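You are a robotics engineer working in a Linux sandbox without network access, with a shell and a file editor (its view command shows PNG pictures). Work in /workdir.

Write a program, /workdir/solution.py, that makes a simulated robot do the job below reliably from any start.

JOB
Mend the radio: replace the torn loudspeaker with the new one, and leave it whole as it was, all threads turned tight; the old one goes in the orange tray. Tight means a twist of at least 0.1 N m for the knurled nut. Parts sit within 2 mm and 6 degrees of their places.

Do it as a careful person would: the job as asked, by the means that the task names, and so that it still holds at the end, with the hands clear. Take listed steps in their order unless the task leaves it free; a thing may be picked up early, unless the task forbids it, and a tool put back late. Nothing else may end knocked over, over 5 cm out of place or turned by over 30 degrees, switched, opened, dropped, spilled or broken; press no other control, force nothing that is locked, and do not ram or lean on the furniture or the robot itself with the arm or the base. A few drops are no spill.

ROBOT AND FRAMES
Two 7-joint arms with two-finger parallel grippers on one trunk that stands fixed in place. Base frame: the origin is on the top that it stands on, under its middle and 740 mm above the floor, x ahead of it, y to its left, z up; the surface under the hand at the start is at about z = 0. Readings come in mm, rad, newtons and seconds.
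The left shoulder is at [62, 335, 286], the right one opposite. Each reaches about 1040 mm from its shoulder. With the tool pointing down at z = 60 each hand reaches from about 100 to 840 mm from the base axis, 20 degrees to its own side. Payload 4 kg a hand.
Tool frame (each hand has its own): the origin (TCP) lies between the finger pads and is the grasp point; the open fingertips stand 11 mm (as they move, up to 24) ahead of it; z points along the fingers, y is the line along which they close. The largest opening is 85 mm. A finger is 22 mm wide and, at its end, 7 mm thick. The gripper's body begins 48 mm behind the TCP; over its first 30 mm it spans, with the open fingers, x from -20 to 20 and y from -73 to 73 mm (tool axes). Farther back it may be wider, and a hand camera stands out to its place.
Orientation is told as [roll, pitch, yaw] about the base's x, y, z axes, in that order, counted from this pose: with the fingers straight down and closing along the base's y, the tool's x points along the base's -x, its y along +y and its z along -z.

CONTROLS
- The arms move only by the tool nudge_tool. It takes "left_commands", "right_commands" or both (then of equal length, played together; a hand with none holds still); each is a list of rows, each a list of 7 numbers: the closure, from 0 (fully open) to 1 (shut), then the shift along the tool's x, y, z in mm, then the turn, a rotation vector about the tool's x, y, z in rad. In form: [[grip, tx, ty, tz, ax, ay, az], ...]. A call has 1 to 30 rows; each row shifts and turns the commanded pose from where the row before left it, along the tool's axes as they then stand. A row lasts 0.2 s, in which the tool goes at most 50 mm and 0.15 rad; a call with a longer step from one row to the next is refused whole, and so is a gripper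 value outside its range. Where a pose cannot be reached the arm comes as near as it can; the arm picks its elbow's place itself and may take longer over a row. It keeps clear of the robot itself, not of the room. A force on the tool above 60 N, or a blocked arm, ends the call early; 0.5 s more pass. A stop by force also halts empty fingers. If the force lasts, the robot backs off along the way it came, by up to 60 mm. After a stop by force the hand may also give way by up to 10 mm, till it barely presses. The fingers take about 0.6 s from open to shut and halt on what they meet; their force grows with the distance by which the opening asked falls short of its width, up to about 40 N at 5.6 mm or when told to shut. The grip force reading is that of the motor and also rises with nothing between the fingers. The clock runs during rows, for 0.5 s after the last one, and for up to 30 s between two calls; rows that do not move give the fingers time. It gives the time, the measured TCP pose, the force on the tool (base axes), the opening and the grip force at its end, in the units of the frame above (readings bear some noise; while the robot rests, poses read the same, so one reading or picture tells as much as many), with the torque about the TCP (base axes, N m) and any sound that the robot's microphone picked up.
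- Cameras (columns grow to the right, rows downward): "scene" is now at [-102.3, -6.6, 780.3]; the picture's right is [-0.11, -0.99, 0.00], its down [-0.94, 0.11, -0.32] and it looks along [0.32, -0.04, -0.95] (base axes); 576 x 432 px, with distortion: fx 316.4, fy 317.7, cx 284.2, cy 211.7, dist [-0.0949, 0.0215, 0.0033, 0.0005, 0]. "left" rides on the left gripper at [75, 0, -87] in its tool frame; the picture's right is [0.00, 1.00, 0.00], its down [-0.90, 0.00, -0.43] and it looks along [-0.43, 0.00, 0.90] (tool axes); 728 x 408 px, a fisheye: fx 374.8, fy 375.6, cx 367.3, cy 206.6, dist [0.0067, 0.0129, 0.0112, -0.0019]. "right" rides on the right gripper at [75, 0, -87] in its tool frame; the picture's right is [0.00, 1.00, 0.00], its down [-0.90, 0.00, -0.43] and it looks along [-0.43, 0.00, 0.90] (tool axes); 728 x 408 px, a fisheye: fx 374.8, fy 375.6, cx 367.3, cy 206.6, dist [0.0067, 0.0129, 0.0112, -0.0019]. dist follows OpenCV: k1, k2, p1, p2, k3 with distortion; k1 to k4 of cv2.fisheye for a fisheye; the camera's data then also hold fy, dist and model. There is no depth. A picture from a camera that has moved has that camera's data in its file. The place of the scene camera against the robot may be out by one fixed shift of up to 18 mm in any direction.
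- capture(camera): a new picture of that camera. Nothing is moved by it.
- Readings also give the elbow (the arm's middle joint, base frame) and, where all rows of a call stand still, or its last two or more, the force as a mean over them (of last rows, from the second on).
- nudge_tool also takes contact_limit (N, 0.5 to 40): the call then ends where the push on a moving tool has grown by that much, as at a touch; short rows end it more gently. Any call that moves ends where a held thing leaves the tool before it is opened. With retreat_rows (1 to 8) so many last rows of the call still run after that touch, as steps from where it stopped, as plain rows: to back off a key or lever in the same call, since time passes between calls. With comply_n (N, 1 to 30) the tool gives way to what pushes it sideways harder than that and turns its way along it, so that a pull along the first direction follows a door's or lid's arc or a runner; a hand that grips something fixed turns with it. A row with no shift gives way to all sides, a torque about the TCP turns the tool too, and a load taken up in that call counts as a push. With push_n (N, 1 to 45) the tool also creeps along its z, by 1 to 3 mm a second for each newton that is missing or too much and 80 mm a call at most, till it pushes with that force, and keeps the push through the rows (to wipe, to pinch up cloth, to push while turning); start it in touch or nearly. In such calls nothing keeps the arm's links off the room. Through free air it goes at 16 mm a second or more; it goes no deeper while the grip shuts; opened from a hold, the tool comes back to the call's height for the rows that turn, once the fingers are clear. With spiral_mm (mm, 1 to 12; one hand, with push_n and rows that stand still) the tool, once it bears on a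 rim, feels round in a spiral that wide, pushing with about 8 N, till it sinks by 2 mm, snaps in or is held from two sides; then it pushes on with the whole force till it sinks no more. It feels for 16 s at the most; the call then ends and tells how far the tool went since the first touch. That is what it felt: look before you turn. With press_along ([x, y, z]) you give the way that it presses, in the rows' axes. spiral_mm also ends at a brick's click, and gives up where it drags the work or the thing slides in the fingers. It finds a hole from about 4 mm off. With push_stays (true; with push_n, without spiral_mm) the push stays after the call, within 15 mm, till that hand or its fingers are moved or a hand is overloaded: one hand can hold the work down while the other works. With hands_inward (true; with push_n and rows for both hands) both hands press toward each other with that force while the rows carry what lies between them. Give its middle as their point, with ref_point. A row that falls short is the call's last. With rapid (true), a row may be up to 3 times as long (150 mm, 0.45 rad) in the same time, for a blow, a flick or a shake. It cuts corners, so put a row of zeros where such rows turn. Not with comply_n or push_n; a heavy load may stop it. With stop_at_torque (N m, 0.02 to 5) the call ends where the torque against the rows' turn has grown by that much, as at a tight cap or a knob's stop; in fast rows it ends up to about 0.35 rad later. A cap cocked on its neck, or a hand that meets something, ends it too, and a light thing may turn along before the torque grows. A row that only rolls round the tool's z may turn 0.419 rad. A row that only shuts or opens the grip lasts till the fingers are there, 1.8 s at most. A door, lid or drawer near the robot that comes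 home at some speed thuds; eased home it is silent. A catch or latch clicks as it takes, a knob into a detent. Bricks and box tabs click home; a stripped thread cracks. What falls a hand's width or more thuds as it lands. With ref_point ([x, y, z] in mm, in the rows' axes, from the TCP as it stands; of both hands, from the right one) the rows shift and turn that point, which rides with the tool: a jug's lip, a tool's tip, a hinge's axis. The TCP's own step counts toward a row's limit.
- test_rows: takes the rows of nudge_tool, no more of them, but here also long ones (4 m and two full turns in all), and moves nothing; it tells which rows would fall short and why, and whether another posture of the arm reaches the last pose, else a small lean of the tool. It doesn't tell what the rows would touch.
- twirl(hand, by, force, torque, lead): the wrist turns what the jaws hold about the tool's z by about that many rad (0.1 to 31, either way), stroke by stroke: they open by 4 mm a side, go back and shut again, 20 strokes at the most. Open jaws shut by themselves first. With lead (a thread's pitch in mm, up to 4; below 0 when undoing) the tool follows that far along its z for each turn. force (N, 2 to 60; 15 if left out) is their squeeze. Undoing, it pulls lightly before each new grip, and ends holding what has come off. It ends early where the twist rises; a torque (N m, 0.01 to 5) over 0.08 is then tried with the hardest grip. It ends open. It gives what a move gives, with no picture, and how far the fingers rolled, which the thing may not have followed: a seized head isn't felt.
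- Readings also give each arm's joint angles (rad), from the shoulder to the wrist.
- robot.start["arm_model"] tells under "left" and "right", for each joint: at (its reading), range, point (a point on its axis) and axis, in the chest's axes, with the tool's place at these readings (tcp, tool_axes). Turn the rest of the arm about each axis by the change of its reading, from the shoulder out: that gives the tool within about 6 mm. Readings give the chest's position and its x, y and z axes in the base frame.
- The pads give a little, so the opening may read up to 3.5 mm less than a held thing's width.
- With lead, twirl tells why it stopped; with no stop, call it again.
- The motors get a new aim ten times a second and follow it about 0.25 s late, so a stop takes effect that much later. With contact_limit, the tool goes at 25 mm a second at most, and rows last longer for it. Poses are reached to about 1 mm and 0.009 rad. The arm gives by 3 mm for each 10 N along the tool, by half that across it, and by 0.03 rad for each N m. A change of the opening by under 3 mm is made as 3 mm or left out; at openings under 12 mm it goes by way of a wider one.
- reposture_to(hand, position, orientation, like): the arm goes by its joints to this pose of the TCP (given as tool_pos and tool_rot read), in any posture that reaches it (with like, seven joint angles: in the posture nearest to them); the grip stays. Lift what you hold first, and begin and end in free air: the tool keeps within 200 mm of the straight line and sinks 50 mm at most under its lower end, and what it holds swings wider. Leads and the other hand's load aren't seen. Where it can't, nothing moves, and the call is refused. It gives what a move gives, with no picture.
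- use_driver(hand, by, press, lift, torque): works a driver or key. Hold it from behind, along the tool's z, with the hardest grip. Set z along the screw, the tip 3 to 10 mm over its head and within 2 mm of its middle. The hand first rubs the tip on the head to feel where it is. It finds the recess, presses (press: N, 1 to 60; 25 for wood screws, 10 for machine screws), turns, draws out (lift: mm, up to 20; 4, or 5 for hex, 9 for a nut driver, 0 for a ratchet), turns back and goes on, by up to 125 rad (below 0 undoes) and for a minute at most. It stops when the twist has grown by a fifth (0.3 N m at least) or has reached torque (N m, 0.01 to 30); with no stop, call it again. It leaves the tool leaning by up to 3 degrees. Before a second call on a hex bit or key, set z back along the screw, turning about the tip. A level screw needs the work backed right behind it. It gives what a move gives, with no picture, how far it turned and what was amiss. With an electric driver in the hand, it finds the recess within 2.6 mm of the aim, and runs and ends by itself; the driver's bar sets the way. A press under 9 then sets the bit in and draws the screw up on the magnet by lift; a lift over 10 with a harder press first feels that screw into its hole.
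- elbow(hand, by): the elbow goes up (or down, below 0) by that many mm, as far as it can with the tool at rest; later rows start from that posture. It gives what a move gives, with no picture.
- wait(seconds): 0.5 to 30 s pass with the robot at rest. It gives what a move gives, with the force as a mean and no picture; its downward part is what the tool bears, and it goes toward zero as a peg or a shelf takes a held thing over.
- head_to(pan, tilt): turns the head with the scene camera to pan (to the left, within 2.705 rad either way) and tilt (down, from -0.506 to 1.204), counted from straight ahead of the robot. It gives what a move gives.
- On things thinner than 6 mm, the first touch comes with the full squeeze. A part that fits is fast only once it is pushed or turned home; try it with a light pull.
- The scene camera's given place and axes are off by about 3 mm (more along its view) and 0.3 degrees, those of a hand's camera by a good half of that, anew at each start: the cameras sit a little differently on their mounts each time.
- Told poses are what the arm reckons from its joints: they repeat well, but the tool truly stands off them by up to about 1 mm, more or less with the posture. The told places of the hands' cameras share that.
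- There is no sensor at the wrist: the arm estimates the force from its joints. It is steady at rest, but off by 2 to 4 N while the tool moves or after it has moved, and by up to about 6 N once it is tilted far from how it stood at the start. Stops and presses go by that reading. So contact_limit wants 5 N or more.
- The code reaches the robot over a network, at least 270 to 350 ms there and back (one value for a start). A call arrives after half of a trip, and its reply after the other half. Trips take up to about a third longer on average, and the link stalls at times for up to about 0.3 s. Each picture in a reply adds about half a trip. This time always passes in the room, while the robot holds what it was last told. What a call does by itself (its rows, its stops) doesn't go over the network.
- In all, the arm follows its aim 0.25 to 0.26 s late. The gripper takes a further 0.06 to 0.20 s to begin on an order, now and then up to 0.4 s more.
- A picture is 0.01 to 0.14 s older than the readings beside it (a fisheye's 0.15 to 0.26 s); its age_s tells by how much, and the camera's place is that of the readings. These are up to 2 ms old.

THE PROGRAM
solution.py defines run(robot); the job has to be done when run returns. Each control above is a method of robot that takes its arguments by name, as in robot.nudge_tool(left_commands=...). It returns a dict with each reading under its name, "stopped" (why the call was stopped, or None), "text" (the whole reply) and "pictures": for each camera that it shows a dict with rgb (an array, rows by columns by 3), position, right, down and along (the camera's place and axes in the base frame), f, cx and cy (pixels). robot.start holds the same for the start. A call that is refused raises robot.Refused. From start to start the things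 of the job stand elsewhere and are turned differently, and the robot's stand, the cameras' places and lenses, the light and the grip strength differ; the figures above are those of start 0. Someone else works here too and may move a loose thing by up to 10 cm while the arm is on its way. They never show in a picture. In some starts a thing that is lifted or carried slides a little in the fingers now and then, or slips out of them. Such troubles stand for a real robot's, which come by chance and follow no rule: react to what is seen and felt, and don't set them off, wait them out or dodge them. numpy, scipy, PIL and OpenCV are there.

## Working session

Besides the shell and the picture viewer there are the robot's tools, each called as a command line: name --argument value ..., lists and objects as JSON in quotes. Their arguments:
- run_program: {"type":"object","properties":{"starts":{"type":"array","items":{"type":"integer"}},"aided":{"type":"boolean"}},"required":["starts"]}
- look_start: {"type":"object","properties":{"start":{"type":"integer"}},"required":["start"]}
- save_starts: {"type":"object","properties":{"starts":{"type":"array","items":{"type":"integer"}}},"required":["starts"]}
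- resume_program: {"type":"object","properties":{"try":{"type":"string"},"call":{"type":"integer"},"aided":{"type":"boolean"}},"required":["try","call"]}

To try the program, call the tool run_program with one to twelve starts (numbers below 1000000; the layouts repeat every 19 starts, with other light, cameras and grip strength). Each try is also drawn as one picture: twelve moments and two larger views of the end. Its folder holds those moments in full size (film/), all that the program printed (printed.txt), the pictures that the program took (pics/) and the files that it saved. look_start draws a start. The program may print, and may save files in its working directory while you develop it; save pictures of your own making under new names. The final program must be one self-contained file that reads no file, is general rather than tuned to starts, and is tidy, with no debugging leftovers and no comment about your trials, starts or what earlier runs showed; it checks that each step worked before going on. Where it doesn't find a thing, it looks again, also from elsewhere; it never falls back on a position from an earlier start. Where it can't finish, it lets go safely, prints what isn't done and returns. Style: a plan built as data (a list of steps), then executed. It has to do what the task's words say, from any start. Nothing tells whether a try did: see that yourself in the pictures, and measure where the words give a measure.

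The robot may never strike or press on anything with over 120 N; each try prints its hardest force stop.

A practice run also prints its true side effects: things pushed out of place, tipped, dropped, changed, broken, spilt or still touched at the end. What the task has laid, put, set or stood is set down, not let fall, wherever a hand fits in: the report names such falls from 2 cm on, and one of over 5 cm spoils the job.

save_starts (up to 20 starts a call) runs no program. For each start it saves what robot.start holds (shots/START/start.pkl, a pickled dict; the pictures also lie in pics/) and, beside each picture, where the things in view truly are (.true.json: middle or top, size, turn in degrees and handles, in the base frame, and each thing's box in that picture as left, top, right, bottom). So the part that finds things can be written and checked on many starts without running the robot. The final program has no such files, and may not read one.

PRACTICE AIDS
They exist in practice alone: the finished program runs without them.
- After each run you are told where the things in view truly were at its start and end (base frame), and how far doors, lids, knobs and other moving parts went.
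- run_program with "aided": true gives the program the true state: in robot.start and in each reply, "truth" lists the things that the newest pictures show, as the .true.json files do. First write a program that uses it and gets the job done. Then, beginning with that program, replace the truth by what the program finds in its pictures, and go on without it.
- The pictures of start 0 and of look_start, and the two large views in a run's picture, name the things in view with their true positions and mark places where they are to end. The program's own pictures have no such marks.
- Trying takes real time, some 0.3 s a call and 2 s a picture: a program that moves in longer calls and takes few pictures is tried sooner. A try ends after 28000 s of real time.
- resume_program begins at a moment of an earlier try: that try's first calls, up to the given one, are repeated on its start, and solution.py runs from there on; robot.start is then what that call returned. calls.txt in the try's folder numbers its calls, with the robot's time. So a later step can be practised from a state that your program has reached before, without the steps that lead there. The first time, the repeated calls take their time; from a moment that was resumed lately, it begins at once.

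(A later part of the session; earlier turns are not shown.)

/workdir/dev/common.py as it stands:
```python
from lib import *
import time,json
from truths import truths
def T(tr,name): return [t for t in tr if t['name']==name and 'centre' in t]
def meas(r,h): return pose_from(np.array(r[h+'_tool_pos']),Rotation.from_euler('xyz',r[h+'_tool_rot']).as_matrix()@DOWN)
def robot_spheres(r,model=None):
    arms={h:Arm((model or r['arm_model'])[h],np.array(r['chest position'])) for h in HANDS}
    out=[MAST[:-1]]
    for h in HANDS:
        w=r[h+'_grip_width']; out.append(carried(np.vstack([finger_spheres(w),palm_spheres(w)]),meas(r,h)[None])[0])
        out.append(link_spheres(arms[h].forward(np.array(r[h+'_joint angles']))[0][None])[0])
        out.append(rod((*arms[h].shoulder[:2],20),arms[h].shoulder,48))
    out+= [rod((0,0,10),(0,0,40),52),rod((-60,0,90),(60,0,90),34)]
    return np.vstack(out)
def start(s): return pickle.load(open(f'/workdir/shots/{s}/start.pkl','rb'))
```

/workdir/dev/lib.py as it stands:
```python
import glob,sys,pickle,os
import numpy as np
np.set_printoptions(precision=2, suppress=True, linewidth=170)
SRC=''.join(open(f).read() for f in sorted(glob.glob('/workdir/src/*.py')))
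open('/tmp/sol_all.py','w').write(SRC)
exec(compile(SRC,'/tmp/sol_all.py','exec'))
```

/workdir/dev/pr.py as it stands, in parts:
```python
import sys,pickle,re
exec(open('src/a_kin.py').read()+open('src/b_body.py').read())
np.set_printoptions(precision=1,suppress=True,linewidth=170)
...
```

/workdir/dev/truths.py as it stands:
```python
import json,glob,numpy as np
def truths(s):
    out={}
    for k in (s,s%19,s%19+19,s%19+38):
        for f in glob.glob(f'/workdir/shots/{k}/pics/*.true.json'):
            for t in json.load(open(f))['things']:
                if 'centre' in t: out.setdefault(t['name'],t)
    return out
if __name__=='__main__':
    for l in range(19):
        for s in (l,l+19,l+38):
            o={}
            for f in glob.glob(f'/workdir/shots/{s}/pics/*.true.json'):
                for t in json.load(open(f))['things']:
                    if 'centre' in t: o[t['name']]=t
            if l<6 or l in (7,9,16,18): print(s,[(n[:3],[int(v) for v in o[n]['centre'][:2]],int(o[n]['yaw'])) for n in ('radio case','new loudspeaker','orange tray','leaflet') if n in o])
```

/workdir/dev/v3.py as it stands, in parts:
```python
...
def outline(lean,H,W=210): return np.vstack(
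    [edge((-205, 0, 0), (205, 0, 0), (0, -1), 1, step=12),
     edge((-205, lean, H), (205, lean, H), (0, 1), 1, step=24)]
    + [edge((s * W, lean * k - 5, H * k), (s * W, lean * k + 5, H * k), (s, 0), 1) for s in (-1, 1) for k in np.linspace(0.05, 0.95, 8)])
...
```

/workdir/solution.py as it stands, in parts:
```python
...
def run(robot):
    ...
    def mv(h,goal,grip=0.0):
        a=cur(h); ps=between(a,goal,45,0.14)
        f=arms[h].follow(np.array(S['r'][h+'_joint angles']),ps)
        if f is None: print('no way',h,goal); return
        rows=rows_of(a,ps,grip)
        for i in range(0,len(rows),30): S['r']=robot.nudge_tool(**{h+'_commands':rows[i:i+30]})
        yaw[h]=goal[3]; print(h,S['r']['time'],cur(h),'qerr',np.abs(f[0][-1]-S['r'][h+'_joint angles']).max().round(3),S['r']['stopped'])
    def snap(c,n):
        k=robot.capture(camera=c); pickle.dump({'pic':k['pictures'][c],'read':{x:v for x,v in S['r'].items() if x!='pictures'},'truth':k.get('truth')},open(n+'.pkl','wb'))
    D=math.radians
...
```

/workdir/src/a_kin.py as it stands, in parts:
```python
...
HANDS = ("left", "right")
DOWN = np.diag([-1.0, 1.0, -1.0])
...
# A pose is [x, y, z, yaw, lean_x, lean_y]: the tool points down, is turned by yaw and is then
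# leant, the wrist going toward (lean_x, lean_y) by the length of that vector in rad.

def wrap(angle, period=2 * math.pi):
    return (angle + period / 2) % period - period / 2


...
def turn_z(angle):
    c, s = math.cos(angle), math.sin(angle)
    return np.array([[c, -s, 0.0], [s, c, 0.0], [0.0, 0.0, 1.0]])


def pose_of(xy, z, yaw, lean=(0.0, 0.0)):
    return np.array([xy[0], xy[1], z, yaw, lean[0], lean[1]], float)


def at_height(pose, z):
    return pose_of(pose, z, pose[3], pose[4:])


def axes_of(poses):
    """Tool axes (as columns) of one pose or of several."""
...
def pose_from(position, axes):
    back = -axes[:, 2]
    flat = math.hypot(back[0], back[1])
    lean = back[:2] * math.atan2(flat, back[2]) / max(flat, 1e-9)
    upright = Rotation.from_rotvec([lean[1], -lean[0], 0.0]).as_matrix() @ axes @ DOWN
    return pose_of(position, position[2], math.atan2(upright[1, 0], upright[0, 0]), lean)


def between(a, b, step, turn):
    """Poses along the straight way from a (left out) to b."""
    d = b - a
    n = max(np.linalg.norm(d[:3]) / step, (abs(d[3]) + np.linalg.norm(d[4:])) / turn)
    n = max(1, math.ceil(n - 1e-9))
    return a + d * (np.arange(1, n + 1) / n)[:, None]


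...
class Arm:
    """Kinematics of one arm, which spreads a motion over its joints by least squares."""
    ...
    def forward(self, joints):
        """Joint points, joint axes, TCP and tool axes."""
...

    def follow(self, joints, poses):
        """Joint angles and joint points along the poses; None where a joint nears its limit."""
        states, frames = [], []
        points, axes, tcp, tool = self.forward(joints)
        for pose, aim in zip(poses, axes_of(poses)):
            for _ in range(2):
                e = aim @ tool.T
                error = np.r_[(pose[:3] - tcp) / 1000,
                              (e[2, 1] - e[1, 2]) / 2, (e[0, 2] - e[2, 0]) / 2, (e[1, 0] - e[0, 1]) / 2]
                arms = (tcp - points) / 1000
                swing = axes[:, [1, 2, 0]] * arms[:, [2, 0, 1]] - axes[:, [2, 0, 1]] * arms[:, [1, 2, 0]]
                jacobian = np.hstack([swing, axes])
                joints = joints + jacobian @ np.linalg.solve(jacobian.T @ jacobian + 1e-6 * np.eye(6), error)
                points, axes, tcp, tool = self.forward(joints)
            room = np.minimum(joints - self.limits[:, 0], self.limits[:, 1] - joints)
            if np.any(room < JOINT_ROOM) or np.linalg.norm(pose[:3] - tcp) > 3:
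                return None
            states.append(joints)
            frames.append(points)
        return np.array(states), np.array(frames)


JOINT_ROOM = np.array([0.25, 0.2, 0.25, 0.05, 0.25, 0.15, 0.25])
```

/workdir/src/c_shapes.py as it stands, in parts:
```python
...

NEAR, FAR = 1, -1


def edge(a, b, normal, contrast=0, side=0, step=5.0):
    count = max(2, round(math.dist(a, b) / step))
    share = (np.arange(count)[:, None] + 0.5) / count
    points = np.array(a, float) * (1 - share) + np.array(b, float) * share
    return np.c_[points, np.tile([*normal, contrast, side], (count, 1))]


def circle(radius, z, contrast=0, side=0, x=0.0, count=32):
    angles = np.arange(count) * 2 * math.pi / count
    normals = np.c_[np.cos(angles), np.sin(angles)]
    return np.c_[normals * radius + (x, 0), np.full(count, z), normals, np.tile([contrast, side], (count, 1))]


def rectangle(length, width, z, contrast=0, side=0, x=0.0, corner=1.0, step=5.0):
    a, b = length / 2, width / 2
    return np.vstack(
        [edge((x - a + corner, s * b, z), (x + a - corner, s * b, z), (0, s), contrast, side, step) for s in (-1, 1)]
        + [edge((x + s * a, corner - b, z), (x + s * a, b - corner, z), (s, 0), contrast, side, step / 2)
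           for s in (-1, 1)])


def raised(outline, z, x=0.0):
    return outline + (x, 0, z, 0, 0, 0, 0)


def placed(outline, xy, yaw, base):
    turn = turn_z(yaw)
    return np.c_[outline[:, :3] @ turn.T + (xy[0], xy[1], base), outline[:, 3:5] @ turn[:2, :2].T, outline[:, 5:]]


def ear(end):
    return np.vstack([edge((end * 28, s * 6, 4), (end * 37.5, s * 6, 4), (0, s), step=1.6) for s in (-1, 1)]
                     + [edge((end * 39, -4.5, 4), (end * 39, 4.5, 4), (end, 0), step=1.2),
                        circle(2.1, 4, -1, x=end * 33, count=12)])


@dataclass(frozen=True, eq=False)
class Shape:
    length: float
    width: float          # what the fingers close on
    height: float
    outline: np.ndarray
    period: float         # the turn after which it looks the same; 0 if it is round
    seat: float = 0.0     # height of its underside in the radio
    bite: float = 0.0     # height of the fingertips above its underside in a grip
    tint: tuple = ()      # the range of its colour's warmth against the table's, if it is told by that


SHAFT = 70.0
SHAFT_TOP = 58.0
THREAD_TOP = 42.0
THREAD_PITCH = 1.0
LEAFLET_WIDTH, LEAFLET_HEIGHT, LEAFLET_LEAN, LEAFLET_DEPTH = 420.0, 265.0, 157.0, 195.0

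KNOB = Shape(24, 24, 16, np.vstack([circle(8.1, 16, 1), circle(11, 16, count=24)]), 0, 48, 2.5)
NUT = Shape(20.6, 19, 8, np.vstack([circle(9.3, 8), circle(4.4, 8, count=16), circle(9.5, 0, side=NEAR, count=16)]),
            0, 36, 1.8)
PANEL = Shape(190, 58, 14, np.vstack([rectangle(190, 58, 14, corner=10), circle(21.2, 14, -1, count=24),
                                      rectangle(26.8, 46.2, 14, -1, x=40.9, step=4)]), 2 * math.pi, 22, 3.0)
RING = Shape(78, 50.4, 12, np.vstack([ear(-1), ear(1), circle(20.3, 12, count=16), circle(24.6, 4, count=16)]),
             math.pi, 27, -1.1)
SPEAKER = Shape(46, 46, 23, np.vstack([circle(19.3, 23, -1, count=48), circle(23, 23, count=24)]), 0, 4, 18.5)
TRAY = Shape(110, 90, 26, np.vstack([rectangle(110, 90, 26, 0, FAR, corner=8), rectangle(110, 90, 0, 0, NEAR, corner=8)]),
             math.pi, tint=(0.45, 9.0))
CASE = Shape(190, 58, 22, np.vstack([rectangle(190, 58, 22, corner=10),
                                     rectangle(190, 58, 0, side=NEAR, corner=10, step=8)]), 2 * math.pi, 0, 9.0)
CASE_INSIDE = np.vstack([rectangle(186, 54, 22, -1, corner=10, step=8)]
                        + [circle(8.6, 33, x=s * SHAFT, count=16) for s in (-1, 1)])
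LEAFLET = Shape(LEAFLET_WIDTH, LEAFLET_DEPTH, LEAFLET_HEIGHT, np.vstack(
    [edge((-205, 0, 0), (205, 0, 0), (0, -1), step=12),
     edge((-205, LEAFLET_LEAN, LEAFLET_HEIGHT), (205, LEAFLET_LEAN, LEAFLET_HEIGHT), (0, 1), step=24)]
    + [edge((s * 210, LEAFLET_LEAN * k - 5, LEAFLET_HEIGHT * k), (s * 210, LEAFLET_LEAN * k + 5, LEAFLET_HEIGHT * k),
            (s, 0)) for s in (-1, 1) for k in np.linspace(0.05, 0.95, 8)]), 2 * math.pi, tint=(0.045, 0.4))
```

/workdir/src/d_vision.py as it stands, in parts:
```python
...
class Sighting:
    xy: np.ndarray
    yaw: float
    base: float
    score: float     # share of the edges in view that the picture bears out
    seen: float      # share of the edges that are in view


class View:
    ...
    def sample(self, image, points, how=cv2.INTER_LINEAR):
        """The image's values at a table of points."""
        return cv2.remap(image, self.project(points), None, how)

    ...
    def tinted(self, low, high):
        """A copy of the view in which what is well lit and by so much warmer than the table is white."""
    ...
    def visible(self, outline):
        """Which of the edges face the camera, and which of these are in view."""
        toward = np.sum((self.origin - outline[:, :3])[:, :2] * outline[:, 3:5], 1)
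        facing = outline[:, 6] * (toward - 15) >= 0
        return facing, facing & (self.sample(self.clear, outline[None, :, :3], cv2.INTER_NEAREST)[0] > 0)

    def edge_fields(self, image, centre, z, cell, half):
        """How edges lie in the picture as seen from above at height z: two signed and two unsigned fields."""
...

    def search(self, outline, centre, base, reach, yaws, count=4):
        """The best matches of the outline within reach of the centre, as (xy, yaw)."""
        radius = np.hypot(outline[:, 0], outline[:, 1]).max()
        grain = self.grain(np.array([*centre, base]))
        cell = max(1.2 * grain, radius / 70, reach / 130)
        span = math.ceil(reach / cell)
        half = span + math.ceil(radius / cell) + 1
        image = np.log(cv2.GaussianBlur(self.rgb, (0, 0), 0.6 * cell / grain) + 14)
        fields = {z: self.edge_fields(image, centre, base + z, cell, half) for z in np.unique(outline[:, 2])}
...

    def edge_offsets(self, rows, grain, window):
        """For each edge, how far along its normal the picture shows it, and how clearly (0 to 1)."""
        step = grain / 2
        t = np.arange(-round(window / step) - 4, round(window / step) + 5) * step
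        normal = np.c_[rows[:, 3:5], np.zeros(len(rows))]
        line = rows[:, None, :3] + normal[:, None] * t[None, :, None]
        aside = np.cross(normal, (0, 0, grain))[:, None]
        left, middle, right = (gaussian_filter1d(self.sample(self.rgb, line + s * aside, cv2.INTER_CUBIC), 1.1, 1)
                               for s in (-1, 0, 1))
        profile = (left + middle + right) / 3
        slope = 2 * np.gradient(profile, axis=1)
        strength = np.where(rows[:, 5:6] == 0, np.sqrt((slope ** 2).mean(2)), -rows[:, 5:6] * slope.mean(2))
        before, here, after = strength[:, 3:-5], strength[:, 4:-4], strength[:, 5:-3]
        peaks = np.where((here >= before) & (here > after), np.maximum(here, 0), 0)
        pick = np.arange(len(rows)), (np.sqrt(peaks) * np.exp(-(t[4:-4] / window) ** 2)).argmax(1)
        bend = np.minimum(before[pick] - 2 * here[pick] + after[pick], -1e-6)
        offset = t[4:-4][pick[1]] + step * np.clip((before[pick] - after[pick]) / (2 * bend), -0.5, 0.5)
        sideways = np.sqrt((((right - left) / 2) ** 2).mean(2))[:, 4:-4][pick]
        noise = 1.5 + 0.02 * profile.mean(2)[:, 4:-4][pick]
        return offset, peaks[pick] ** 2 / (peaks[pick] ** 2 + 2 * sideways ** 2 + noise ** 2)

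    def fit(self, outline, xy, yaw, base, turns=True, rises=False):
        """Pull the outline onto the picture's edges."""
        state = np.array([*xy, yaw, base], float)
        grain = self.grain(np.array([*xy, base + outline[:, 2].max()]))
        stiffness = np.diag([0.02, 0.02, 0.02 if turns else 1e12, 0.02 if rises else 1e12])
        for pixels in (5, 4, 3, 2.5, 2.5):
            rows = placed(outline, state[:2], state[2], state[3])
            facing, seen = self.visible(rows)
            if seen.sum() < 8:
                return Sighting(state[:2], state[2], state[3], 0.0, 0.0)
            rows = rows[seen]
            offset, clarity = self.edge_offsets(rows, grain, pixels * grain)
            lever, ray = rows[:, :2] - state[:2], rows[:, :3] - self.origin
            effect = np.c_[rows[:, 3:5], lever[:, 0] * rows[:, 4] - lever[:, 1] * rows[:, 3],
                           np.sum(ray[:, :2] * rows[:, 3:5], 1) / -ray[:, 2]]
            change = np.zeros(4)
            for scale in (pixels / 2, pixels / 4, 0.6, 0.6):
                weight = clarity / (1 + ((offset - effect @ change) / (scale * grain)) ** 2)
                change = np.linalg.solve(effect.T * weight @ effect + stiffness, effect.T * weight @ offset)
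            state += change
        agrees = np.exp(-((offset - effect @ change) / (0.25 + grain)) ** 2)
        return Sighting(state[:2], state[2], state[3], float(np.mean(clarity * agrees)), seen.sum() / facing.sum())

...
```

```bash
cd /workdir; python - <<'E'
s=open('src/c_shapes.py').read()
i=s.index("@dataclass(frozen=True, eq=False)")
s=s[:i]+'''@dataclass(frozen=True, eq=False)
class Shape:
    length: float
    width: float          # what the fingers close on
    height: float
    corner: float         # radius of its corners, seen from above
    outline: np.ndarray
    period: float = 0.0   # the turn after which it looks the same; 0 if it is round
    seat: float = 0.0     # height of its underside in the radio
    bite: float = 0.0     # height of the fingertips above its underside in a grip
    tint: tuple = ()      # the range of its colour's warmth against the table's, if it is told by that


SHAFT, SHAFT_TOP = 70.0, 58.0
THREAD_TOP, THREAD_PITCH = 42.0, 1.0
TRAY_FLOOR = 4.0
LEAFLET_LEAN = 157.0

KNOB = Shape(24, 24, 16, 12, np.vstack([circle(8.1, 16, 1), circle(11, 16, count=24)]), seat=48, bite=2.5)
NUT = Shape(20.6, 19.4, 8, 9.7, np.vstack([
    circle(9.3, 8), circle(4.4, 8, count=16), circle(9.5, 0, side=NEAR, count=16)]), seat=36, bite=1.8)
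PANEL = Shape(190, 58, 14, 9, np.vstack([
    rectangle(190, 58, 14, corner=10), circle(21.2, 14, -1, count=24),
    rectangle(26.8, 46.2, 14, -1, x=40.9, step=4)]), 2 * math.pi, seat=22, bite=3.0)
RING = Shape(78, 50.4, 12, 22, np.vstack([
    ear(-1), ear(1), circle(20.3, 12, count=16), circle(24.6, 4, count=16)]), math.pi, seat=27, bite=-1.1)
SPEAKER = Shape(46, 46, 23, 23, np.vstack([
    circle(19.3, 23, -1, count=48), circle(23, 23, count=24)]), seat=4, bite=18.5)
CASE = Shape(190, 58, 22, 9, np.vstack([
    rectangle(190, 58, 22, corner=10), rectangle(190, 58, 0, side=NEAR, corner=10, step=8),
    rectangle(186, 54, 22, -1, corner=10, step=8),
    *[circle(8.6, 33, x=end * SHAFT, count=16) for end in ENDS]]), 2 * math.pi, bite=9.0)
TRAY = Shape(110, 90, 26, 8, np.vstack([
    rectangle(110, 90, 26, side=FAR, corner=8), rectangle(110, 90, 0, side=NEAR, corner=8)]),
    math.pi, tint=(0.45, 9.0))
LEAFLET = Shape(420, 195, 265, 0, np.vstack([
    edge((-205, 0, 0), (205, 0, 0), (0, -1), step=12),
    edge((-205, LEAFLET_LEAN, 265), (205, LEAFLET_LEAN, 265), (0, 1), step=24),
    *[edge((s * 210, LEAFLET_LEAN * k - 5, 265 * k), (s * 210, LEAFLET_LEAN * k + 5, 265 * k), (s, 0))
      for s in (-1, 1) for k in np.linspace(0.05, 0.95, 8)]]), 2 * math.pi, tint=(0.045, 0.4))
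'''
s=s.replace("NEAR, FAR = 1, -1\n","NEAR, FAR = 1, -1\nENDS = (-1, 1)\n")
s=s.replace('''def raised(outline, z, x=0.0):
    return outline + (x, 0, z, 0, 0, 0, 0)


def placed(outline, xy, yaw, base):
    turn = turn_z(yaw)
    return np.c_[outline[:, :3] @ turn.T + (xy[0], xy[1], base), outline[:, 3:5] @ turn[:2, :2].T, outline[:, 5:]]
''','''def placed(outline, place):
    turn = turn_z(place[3])
    return np.c_[outline[:, :3] @ turn.T + place[:3], outline[:, 3:5] @ turn[:2, :2].T, outline[:, 5:]]
''')
open('src/c_shapes.py','w').write(s)

s=open('src/d_vision.py').read()
s=s.replace('''    xy: np.ndarray
    yaw: float
    base: float
    score: float     # share of the edges in view that the picture bears out
    seen: float      # share of the edges that are in view
''','''    place: np.ndarray
    score: float = 0.0    # share of the edges in view that the picture bears out
    seen: float = 0.0     # share of the edges that are in view


def weakest_share(normals, part, whole):
    """The share that some edges have of others, in the direction that they fix the least."""
    part, whole = (normals.T * weights @ normals for weights in (part, whole))
    return float(np.linalg.eigvals(np.linalg.solve(whole + 0.01 * np.eye(2), part)).real.min())
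''')
i=s.index("    def search("); j=s.index("    def edge_offsets")
s=s[:i]+'''    def search(self, outline, place, reach, yaws):
        """The few places within reach of that one where the outline matches best."""
        radius = np.hypot(outline[:, 0], outline[:, 1]).max()
        grain = self.grain(place[:3])
        cell = max(1.2 * grain, radius / 90, reach / 130)
        span = math.ceil(reach / cell)
        half = span + math.ceil(radius / cell) + 1
        image = np.log(cv2.GaussianBlur(self.rgb, (0, 0), 0.6 * cell / grain) + 14)
        fields = {z: self.edge_fields(image, place, place[2] + z, cell, half) for z in np.unique(outline[:, 2])}
        best = np.full((2 * span + 1,) * 2, -1.0, np.float32)
        best_yaw = np.zeros(best.shape)
        for yaw in yaws:
            facing = self.visible(placed(outline, (*place[:3], yaw)))[0]
            total, seen = np.zeros_like(best), np.zeros_like(best)
            for x, y, z, nx, ny, contrast, _ in placed(outline[facing], (0, 0, 0, yaw)).tolist():
                i, j = half - span + round(x / cell), half - span + round(y / cell)
                gx, gy, along, across, clear = (f[i:i + len(best), j:j + len(best)] for f in fields[z])
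                if contrast:
                    total -= contrast * nx * gx + contrast * ny * gy
                else:
                    total += (nx * nx - ny * ny) * along + 2 * nx * ny * across
                seen += clear
            total /= np.maximum(seen, 0.6 * facing.sum(), dtype=np.float32)
            best_yaw[total > best] = yaw
            best = np.maximum(best, total)
        places = []
        while len(places) < 5 and best.max() > 0.1:
            i, j = np.unravel_index(best.argmax(), best.shape)
            places.append(np.array([place[0] + (i - span) * cell, place[1] + (j - span) * cell,
                                    place[2], best_yaw[i, j]]))
            cv2.circle(best, (int(j), int(i)), max(3, round(min(radius, reach) / 4 / cell)), -1.0, -1)
        return places

'''+s[j:]
i=s.index("    def fit("); j=s.index("RIM = ")
s=s[:i]+'''    def fit(self, outline, place, turns=True, rises=False):
        """Pull the outline onto the picture's edges."""
        place = np.array(place, float)
        grain = self.grain(place[:3] + (0, 0, np.median(outline[:, 2])))
        stiffness = np.diag([0.02, 0.02, 0.02 if rises else 1e12, 0.02 if turns else 1e12])
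        for pixels in (5, 4, 3, 2.5, 2.5):
            whole = placed(outline, place)
            facing, seen = self.visible(whole)
            if seen.sum() < 8:
                return Sighting(place)
            rows = whole[seen]
            offset, clarity = self.edge_offsets(rows, grain, pixels * grain)
            lever, ray, normals = rows[:, :2] - place[:2], rows[:, :3] - self.origin, rows[:, 3:5]
            effect = np.c_[normals, np.sum(ray[:, :2] * normals, 1) / -ray[:, 2],
                           lever[:, 0] * normals[:, 1] - lever[:, 1] * normals[:, 0]]
            change = np.zeros(4)
            for scale in (pixels / 2, pixels / 4, 0.6, 0.6):
                weight = clarity / (1 + ((offset - effect @ change) / (scale * grain)) ** 2)
                change = np.linalg.solve(effect.T * weight @ effect + stiffness, effect.T * weight @ offset)
            place += change * (1, 1, rises, turns)
        support = clarity * np.exp(-((offset - effect @ change) / (0.25 + grain)) ** 2)
        return Sighting(place, weakest_share(normals, support, 1.0), weakest_share(whole[:, 3:5], seen, facing))

    def best_match(self, shape, outline, place, reach, twist):
        """The most convincing fit of the outline within that reach and twist of the place."""
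        view, pattern = self, outline
        if shape.tint:
            view, pattern = self.tinted(*shape.tint), outline * (1, 1, 1, 1, 1, 0, 1) + (0, 0, 0, 0, 0, 1, 0)
        twist = min(twist, shape.period / 2)
        steps = math.ceil(twist * shape.length / 2 / max(2.5 * self.grain(place[:3]), reach / 40))
        yaws = place[3] + np.linspace(-twist, twist, 2 * steps + 1)
        fits = [self.fit(outline, guess, shape.period > 0) for guess in view.search(pattern, place, reach, yaws)]
        for fit in fits if shape.tint else ():
            points = placed(outline, fit.place)[None, :, :3]
            points = 0.8 * points + 0.2 * points.mean(1)
            inside = self.sample(view.rgb, points)[self.sample(self.clear, points, cv2.INTER_NEAREST) > 0]
            fit.score *= np.sum(inside > 110) / max(inside.size, 1)
        return max(fits, key=lambda fit: fit.score * min(1.0, fit.seen / 0.5), default=Sighting(place))


'''+s[j:]
open('src/d_vision.py','w').write(s)

s=open('src/a_kin.py').read()
s=s.replace('''# leant, the wrist going toward (lean_x, lean_y) by the length of that vector in rad.
''','''# leant, the wrist going toward (lean_x, lean_y) by the length of that vector in rad.
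# A place is [x, y, z, yaw]: the middle of an upright thing's underside, and the way of its length.
''')
s=s.replace('''    def follow(self, joints, poses):''','''    def follow(self, joints, poses, room):''')
s=s.replace('''            room = np.minimum(joints - self.limits[:, 0], self.limits[:, 1] - joints)
            if np.any(room < JOINT_ROOM) or np.linalg.norm(pose[:3] - tcp) > 3:''','''            left = np.minimum(joints - self.limits[:, 0], self.limits[:, 1] - joints)
            if np.any(left < room) or np.linalg.norm(pose[:3] - tcp) > 5:''')
s=s.replace('''

JOINT_ROOM = np.array([0.25, 0.2, 0.25, 0.05, 0.25, 0.15, 0.25])
''','')
open('src/a_kin.py','w').write(s)
E
cd dev; python - <<'E'
from common import *
r=start(0); a=Arm(r['arm_model']['left'],np.array(r['chest position'])); print(a.limits.T, a.points, a.tcp, a.shoulder)
Q=np.array([start(s)[h+'_joint angles'] for s in range(57) for h in HANDS]).reshape(57,2,7); print(Q.min(0),Q.max(0))
P=np.array([start(s)[h+'_tool_pos']+start(s)[h+'_tool_rot'] for s in range(57) for h in HANDS]).reshape(57,2,6); print(P.min(0),P.max(0))
for s in range(0,57,5):
    r=start(s); line=''
    for h,sg in (('left',1),('right',-1)):
        a=Arm(r['arm_model'][h],np.array(r['chest position'])); p=meas(r,h); g=pose_of((370,sg*340),330,sg*math.radians(120))
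        f=a.follow(np.array(r[h+'_joint angles']),np.vstack([between(p,at_height(p,345),40,.3),between(at_height(p,345),g,40,.3)]),0.05)
        line+=f'{np.round(r[h+"_elbow"])} -> {f[0][-1]} {f[1][-1,3].round()} '
    print(line)
E
```

```text
[[-3.05 -2.2  -3.05  0.03 -3.05 -2.04 -3.05]
 [ 3.05  2.2   3.05  2.53  3.05  2.04  3.05]] [[ 60.1 329.9 157.4]
 [ 62.5 334.7 285.7]
 [126.1 310.8 484.9]
 [182.2 277.  685. ]
 [308.5 113.  659.7]
 [375.   31.6 646.5]
 [374.9  31.4 479. ]] [374.9  31.3 337. ] [ 60.1 329.9 285.7]
[[-2.26 -0.64 -1.27  0.96 -0.54  1.15 -2.86]
 [-2.24 -0.77 -1.52  0.97 -0.75  1.09 -2.37]] [[0.76 0.62 1.29 2.15 0.49 1.66 2.95]
 [0.96 0.66 0.09 2.01 0.56 1.72 2.81]]
[[ 235.3    31.5   252.2    -0.     -0.     -0.01]
 [ 319.4  -357.9   239.6    -0.     -0.     -0.  ]] [[538.7  506.8  349.6    0.     0.     0.  ]
 [497.8   85.7  349.3    0.     0.     0.01]]
[182. 277. 685.] -> [ 0.02  0.01  0.05  1.78 -0.    1.36  1.08] [ 63. 335. 707.] [  77. -336.  706.] -> [-0.29  0.01 -0.25  1.77  0.    1.36  1.08] [  63. -337.  707.] 
[107. 341. 704.] -> [-0.22  0.01 -0.19  1.77  0.    1.36  1.08] [ 63. 336. 707.] [ 161. -266.  689.] -> [ 0.24 -0.    0.28  1.79  0.    1.36  1.09] [  63. -335.  707.] Traceback (most recent call last):
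  File "<stdin>", line 10, in <module>
TypeError: 'NoneType' object is not subscriptable
```

```bash
cd /workdir/dev; python - <<'E'
from common import *
for s in sorted(range(57),key=lambda s:s%19):
    r=start(s); line=f'{s%19:2d} '
    for h,sg in (('left',1),('right',-1)):
        a=Arm(r['arm_model'][h],np.array(r['chest position'])); p=meas(r,h); g=pose_of((370,sg*340),330,sg*math.radians(120))
        f=a.follow(np.array(r[h+'_joint angles']),np.vstack([between(p,at_height(p,345),40,.3),between(at_height(p,345),g,40,.3)]),0.05)
        line+=f'{p[:3].round().astype(int)} {np.round(r[h+"_joint angles"],1)} {"ok" if f else "XX"} | '
    print(line)
E
```

```text
 0 [375  32 337] [ 0.5  0.3 -0.4  1.4  0.1  1.4  2.3] ok | [ 319 -199  251] [ 0.   0.  -0.5  2.   0.   1.1  2.6] ok | 
 0 [374  40 349] [ 0.8  0.3  0.   1.4 -0.   1.5  2.4] ok | [ 372 -271  332] [-1.9 -0.7 -1.1  1.7 -0.7  1.7 -2.4] XX | 
 0 [373  52 325] [ 0.4  0.3 -0.4  1.5  0.1  1.4  2.3] ok | [ 409 -358  282] [-2.2 -0.7 -1.3  1.8 -0.7  1.6 -2.2] XX | 
 1 [430 162 327] [ 0.1  0.3 -0.5  1.5  0.1  1.4  2.6] ok | [ 491 -234  262] [-0.5  0.6 -1.1  1.5  0.5  1.3  2.4] ok | 
 1 [415 196 334] [-0.2  0.2 -0.7  1.6  0.1  1.4  2.6] ok | [ 474 -266  325] [-0.6  0.6 -1.3  1.5  0.6  1.5  2.4] ok | 
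 1 [439 137 296] [-0.   0.4 -0.7  1.5  0.2  1.3  2.4] ok | [ 484 -249  329] [-0.5  0.5 -1.2  1.4  0.5  1.5  2.5] ok | 
 2 [397 232 349] [-0.2  0.1 -0.6  1.6  0.1  1.4  2.8] ok | [ 442 -125  285] [ 0.2  0.4 -0.4  1.5  0.1  1.3  2.5] ok | 
 2 [430 164 349] [-0.2  0.3 -0.8  1.4  0.2  1.5  2.5] ok | [ 440 -134  309] [ 0.   0.4 -0.7  1.5  0.2  1.4  2.5] ok | 
 2 [410 208 350] [-0.6  0.4 -1.3  1.5  0.3  1.5  2.4] ok | [ 414 -200  286] [-0.3  0.3 -0.9  1.7  0.2  1.3  2.5] ok | 
 3 [477 407 304] [ 0.3  0.3  0.6  1.5 -0.2  1.3 -2.8] XX | [375 -36 295] [ 0.7  0.3 -0.1  1.5  0.   1.3  2.4] ok | 
 3 [419 507 317] [ 0.2  0.3  0.8  1.6 -0.2  1.4 -2.5] XX | [374 -35 272] [ 0.6  0.3 -0.1  1.6  0.   1.2  2.3] ok | 
 3 [476 408 264] [ 0.6  0.5  1.3  1.7 -0.5  1.4 -2.4] XX | [375  31 265] [0.8 0.4 0.  1.4 0.  1.3 2.3] ok | 
 4 [471 272 293] [-0.6  0.5 -1.2  1.6  0.5  1.4  2.5] ok | [ 441 -131  307] [ 0.   0.4 -0.6  1.5  0.2  1.4  2.5] ok | 
 4 [454 298 257] [-0.5  0.3 -0.7  1.7  0.2  1.2  2.8] ok | [ 438 -139  349] [-0.   0.3 -0.7  1.4  0.2  1.5  2.5] ok | 
 4 [402 223 310] [-0.   0.2 -0.4  1.7  0.1  1.3  2.8] ok | [367 -82 347] [ 0.4  0.2 -0.3  1.5  0.1  1.4  2.4] ok | 
 5 [390 243 301] [-0.1  0.1 -0.4  1.8  0.1  1.3  2.8] ok | [374 -44 310] [ 0.6  0.3 -0.2  1.5  0.1  1.3  2.4] ok | 
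 5 [479 258 266] [-0.2  0.4 -0.5  1.6  0.2  1.2  2.8] ok | [ 445 -116  315] [ 0.1  0.4 -0.7  1.4  0.2  1.4  2.4] ok | 
 5 [393 238 301] [-0.   0.1 -0.3  1.8  0.   1.3  2.8] ok | [453 -80 243] [ 0.2  0.5 -0.5  1.5  0.2  1.2  2.4] ok | 
 6 [435 466 302] [ 0.1  0.2  0.5  1.6 -0.1  1.3 -2.7] XX | [374  41 257] [ 0.9  0.5 -0.   1.4  0.   1.3  2.3] ok | 
 6 [362 471 349] [-0.1  0.   0.3  1.7 -0.   1.4 -2.7] XX | [452  86 290] [ 0.8  0.7 -0.   1.   0.   1.5  2.3] ok | 
 6 [339 491 338] [-0.3  0.   0.2  1.7 -0.   1.4 -2.6] XX | [371  60 339] [ 0.9  0.5  0.   1.2 -0.   1.5  2.3] ok | 
 7 [481 254 305] [-0.5  0.5 -1.   1.5  0.4  1.4  2.6] ok | [ 429 -165  320] [-0.1  0.3 -0.8  1.5  0.2  1.4  2.5] ok | 
 7 [469 274 258] [-0.2  0.3 -0.5  1.7  0.2  1.2  2.9] ok | [ 498 -219  300] [-0.4  0.6 -1.1  1.4  0.5  1.4  2.4] ok | 
 7 [427 169 310] [-0.1  0.3 -0.7  1.6  0.2  1.3  2.5] ok | [ 446 -112  324] [ 0.2  0.4 -0.5  1.4  0.2  1.4  2.5] ok | 
 8 [373  44 326] [ 0.7  0.3 -0.1  1.5  0.   1.4  2.4] ok | [ 415 -350  273] [-2.2 -0.8 -1.3  1.8 -0.7  1.6 -2.2] XX | 
 8 [451  93 277] [ 0.2  0.4 -0.5  1.5  0.2  1.3  2.4] ok | [ 402 -224  287] [-0.6  0.4 -1.2  1.7  0.4  1.3  2.4] ok | 
 8 [444 118 301] [ 0.1  0.4 -0.6  1.5  0.2  1.4  2.4] ok | [ 461 -287  275] [-0.4  0.3 -0.7  1.6  0.2  1.2  2.8] ok | 
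 9 [430 400 340] [ 0.2  0.2  0.5  1.6 -0.1  1.4 -2.9] XX | [374  36 340] [ 0.9  0.4  0.1  1.2 -0.   1.5  2.3] ok | 
 9 [319 332 294] [-1.7 -0.5 -1.1  2.  -0.4  1.4 -2.4] XX | [373  48 302] [ 0.9  0.4  0.   1.3 -0.   1.4  2.3] ok | 
 9 [347 419 349] [-2.3 -0.6 -1.2  1.7 -0.5  1.7 -2. ] XX | [376  11 299] [ 0.8  0.4 -0.   1.4  0.   1.4  2.3] ok | 
10 [477 407 338] [ 0.6  0.4  1.1  1.5 -0.4  1.5 -2.6] XX | [376  -6 240] [ 0.8  0.4 -0.   1.6  0.   1.2  2.3] ok | 
10 [444 314 287] [-0.4  0.3 -0.6  1.7  0.1  1.3  3. ] ok | [377  -6 249] [ 0.8  0.4 -0.1  1.6  0.   1.2  2.3] ok | 
10 [417 405 285] [ 0.8  0.3  1.2  1.8 -0.3  1.3 -2.6] XX | [376 -19 340] [ 0.8  0.3 -0.   1.4  0.   1.5  2.4] ok | 
11 [437 324 320] [-0.7  0.3 -1.   1.6  0.2  1.4  2.9] ok | [376 -21 303] [ 0.7  0.3 -0.   1.5  0.   1.3  2.4] ok | 
11 [422 446 305] [ 0.5  0.3  1.1  1.7 -0.2  1.3 -2.5] XX | [376 -20 274] [ 0.7  0.4 -0.1  1.5  0.   1.3  2.3] ok | 
11 [466 421 264] [ 0.4  0.4  0.9  1.7 -0.3  1.2 -2.6] XX | [376   1 260] [ 0.8  0.4  0.   1.5 -0.   1.2  2.3] ok | 
12 [304 450 271] [-0.4 -0.   0.1  2.   0.   1.2 -2.7] XX | [374  40 320] [ 0.9  0.4 -0.   1.3  0.   1.4  2.3] ok | 
12 [464 505 310] [ 0.1  0.4  0.7  1.5 -0.2  1.4 -2.5] XX | [370  69 248] [ 0.9  0.5  0.   1.4 -0.   1.3  2.2] ok | 
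12 [431 456 252] [ 0.2  0.3  0.6  1.8 -0.2  1.2 -2.6] XX | [370  70 349] [ 1.   0.5  0.1  1.1 -0.   1.6  2.3] ok | 
13 [421 185 332] [ 0.   0.2 -0.4  1.6  0.1  1.4  2.7] ok | [ 447 -108  294] [ 0.1  0.4 -0.6  1.5  0.2  1.3  2.4] ok | 
13 [463 286 259] [-0.3  0.3 -0.5  1.7  0.2  1.2  2.9] ok | [ 442 -127  334] [ 0.   0.4 -0.7  1.4  0.2  1.4  2.4] ok | 
13 [484 246 316] [-0.4  0.4 -0.8  1.4  0.3  1.4  2.7] ok | [ 441 -129  337] [-0.   0.4 -0.7  1.4  0.2  1.5  2.4] ok | 
14 [420 476 281] [ 0.5  0.4  1.2  1.7 -0.4  1.3 -2.4] XX | [373  51 249] [ 0.9  0.5 -0.   1.4  0.   1.2  2.3] ok | 
14 [373 504 349] [ 0.1  0.1  0.7  1.6 -0.1  1.4 -2.5] XX | [371  67 336] [ 0.9  0.5  0.   1.2 -0.   1.5  2.2] ok | 
14 [411 473 349] [ 0.4  0.2  0.9  1.6 -0.2  1.5 -2.6] XX | [374  48 291] [ 0.9  0.4  0.   1.3 -0.   1.4  2.3] ok | 
15 [255 383 329] [-1.4 -0.4 -0.7  2.  -0.2  1.5 -2.4] XX | [376  17 299] [ 0.8  0.4  0.   1.4 -0.   1.4  2.3] ok | 
15 [379 500 349] [ 0.1  0.1  0.7  1.6 -0.1  1.4 -2.6] XX | [374  41 256] [ 0.8  0.5 -0.1  1.4  0.   1.3  2.2] ok | 
15 [426 491 306] [ 0.   0.2  0.6  1.6 -0.1  1.3 -2.6] XX | [375  31 310] [ 0.9  0.4  0.1  1.3 -0.   1.4  2.3] ok | 
16 [438 142 336] [ 0.1  0.3 -0.5  1.4  0.2  1.4  2.5] ok | [ 448 -308  271] [-0.7  0.4 -1.   1.7  0.3  1.2  2.7] ok | 
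16 [539  75 340] [ 0.3  0.6 -0.4  1.   0.2  1.6  2.5] ok | [ 398 -230  317] [-0.7  0.4 -1.4  1.7  0.4  1.4  2.4] ok | 
16 [539  70 310] [ 0.3  0.6 -0.4  1.   0.3  1.5  2.5] ok | [ 382 -257  313] [-0.9  0.4 -1.5  1.7  0.4  1.4  2.4] ok | 
17 [483 366 283] [ 0.7  0.5  1.3  1.6 -0.5  1.4 -2.5] XX | [454 -77 338] [ 0.4  0.4 -0.3  1.3  0.1  1.5  2.5] ok | 
17 [487 393 304] [ 0.4  0.4  0.8  1.5 -0.2  1.4 -2.7] XX | [374 -37 334] [ 0.7  0.3 -0.1  1.4  0.   1.4  2.4] ok | 
17 [444 385 262] [ 0.4  0.3  0.7  1.8 -0.2  1.2 -2.8] XX | [370 -68 260] [ 0.5  0.3 -0.3  1.7  0.1  1.2  2.3] ok | 
18 [235 293 284] [-1.4 -0.6 -0.8  2.1 -0.4  1.5 -2.4] XX | [375  31 340] [ 0.9  0.4  0.   1.2 -0.   1.5  2.3] ok | 
18 [306 449 298] [-0.3 -0.1  0.1  2.   0.   1.3 -2.7] XX | [374  39 257] [ 0.9  0.5 -0.   1.4  0.   1.3  2.3] ok | 
18 [309 447 287] [-0.3 -0.1  0.1  2.   0.   1.2 -2.7] XX | [376  19 301] [ 0.9  0.4  0.1  1.4 -0.   1.4  2.3] ok | 
```

```bash
cd /workdir; cat > dev/p2.py <<'E'

import pickle
np.set_printoptions(precision=2, suppress=True, linewidth=160)
def meas(r,h): return pose_from(np.array(r[h+'_tool_pos']),Rotation.from_euler('xyz',r[h+'_tool_rot']).as_matrix()@DOWN)
def rows_of(a,ps,grip):
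    P=np.vstack([a,ps]); A=axes_of(P)
    return [[grip,*map(float,A[i].T@(P[i+1,:3]-P[i,:3])),*map(float,Rotation.from_matrix(A[i].T@A[i+1]).as_rotvec())] for i in range(len(ps))]
def run(robot):
    r=robot.start; arms={h:Arm(r['arm_model'][h],np.array(r['chest position'])) for h in HANDS}
    S={'r':r}; SG={'left':1,'right':-1}
    def Q(h): return np.array(S['r'][h+'_joint angles'])
    def cur(h):
        p=meas(S['r'],h); d=p[:2]-arms[h].shoulder[:2]; ref=SG[h]*(math.pi-Q(h)[6])+math.atan2(d[1],d[0]); p[3]=ref+wrap(p[3]-ref); return p
    def mv(h,goal,grip=0.0):
        a=cur(h); ps=between(a,goal,45,0.14)
        f=arms[h].follow(Q(h),ps,0.02)
        if f is None: print('no way',h,goal); return
        rows=rows_of(a,ps,grip)
        for i in range(0,len(rows),30): S['r']=robot.nudge_tool(**{h+'_commands':rows[i:i+30]})
        print(h,S['r']['time'],cur(h),Q(h),'qerr',np.abs(f[0][-1]-Q(h)).max().round(3),S['r']['stopped'])
    D=math.radians
    for h,s in (('left',1),('right',-1)):
        print(h,'start',cur(h),Q(h))
        mv(h,at_height(cur(h),380)); mv(h,pose_of((330,s*290),420,cur(h)[3])); mv(h,pose_of((330,s*290),420,s*D(150)))
        goal=pose_of((330,s*290),420,s*D(150))
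        like=arms[h].follow(np.array([0,-0.2,0,1.4,0,1.5,0.4]),[goal]*4,0.0)[0][-1]
        J=np.linspace(Q(h),like,12); dev=[np.linalg.norm(arms[h].forward(q)[2]-goal[:3]) for q in J]
        S['r']=robot.reposture_to(hand=h,position=goal[:3].tolist(),orientation=[0,0,float(wrap(goal[3]))],like=like.tolist())
        print('  like',like,'got',Q(h),'dev',max(dev),S['r']['time'],cur(h),[l for l in S['r']['text'].split('\n') if not l.startswith(('left_','right_','time','chest','head'))])
        mv(h,pose_of((360,s*335),420,s*D(150)))
    S['r']=robot.head_to(pan=0.0,tilt=1.204); print(S['r']['time'],list(S['r']['pictures']))
    k=robot.capture(camera='scene'); pickle.dump({'pic':k['pictures']['scene'],'read':{x:v for x,v in S['r'].items() if x!='pictures'},'truth':k.get('truth')},open('s0.pkl','wb'))
E
cat src/a_kin.py dev/p2.py > solution.py
```

```text
(no output)
```

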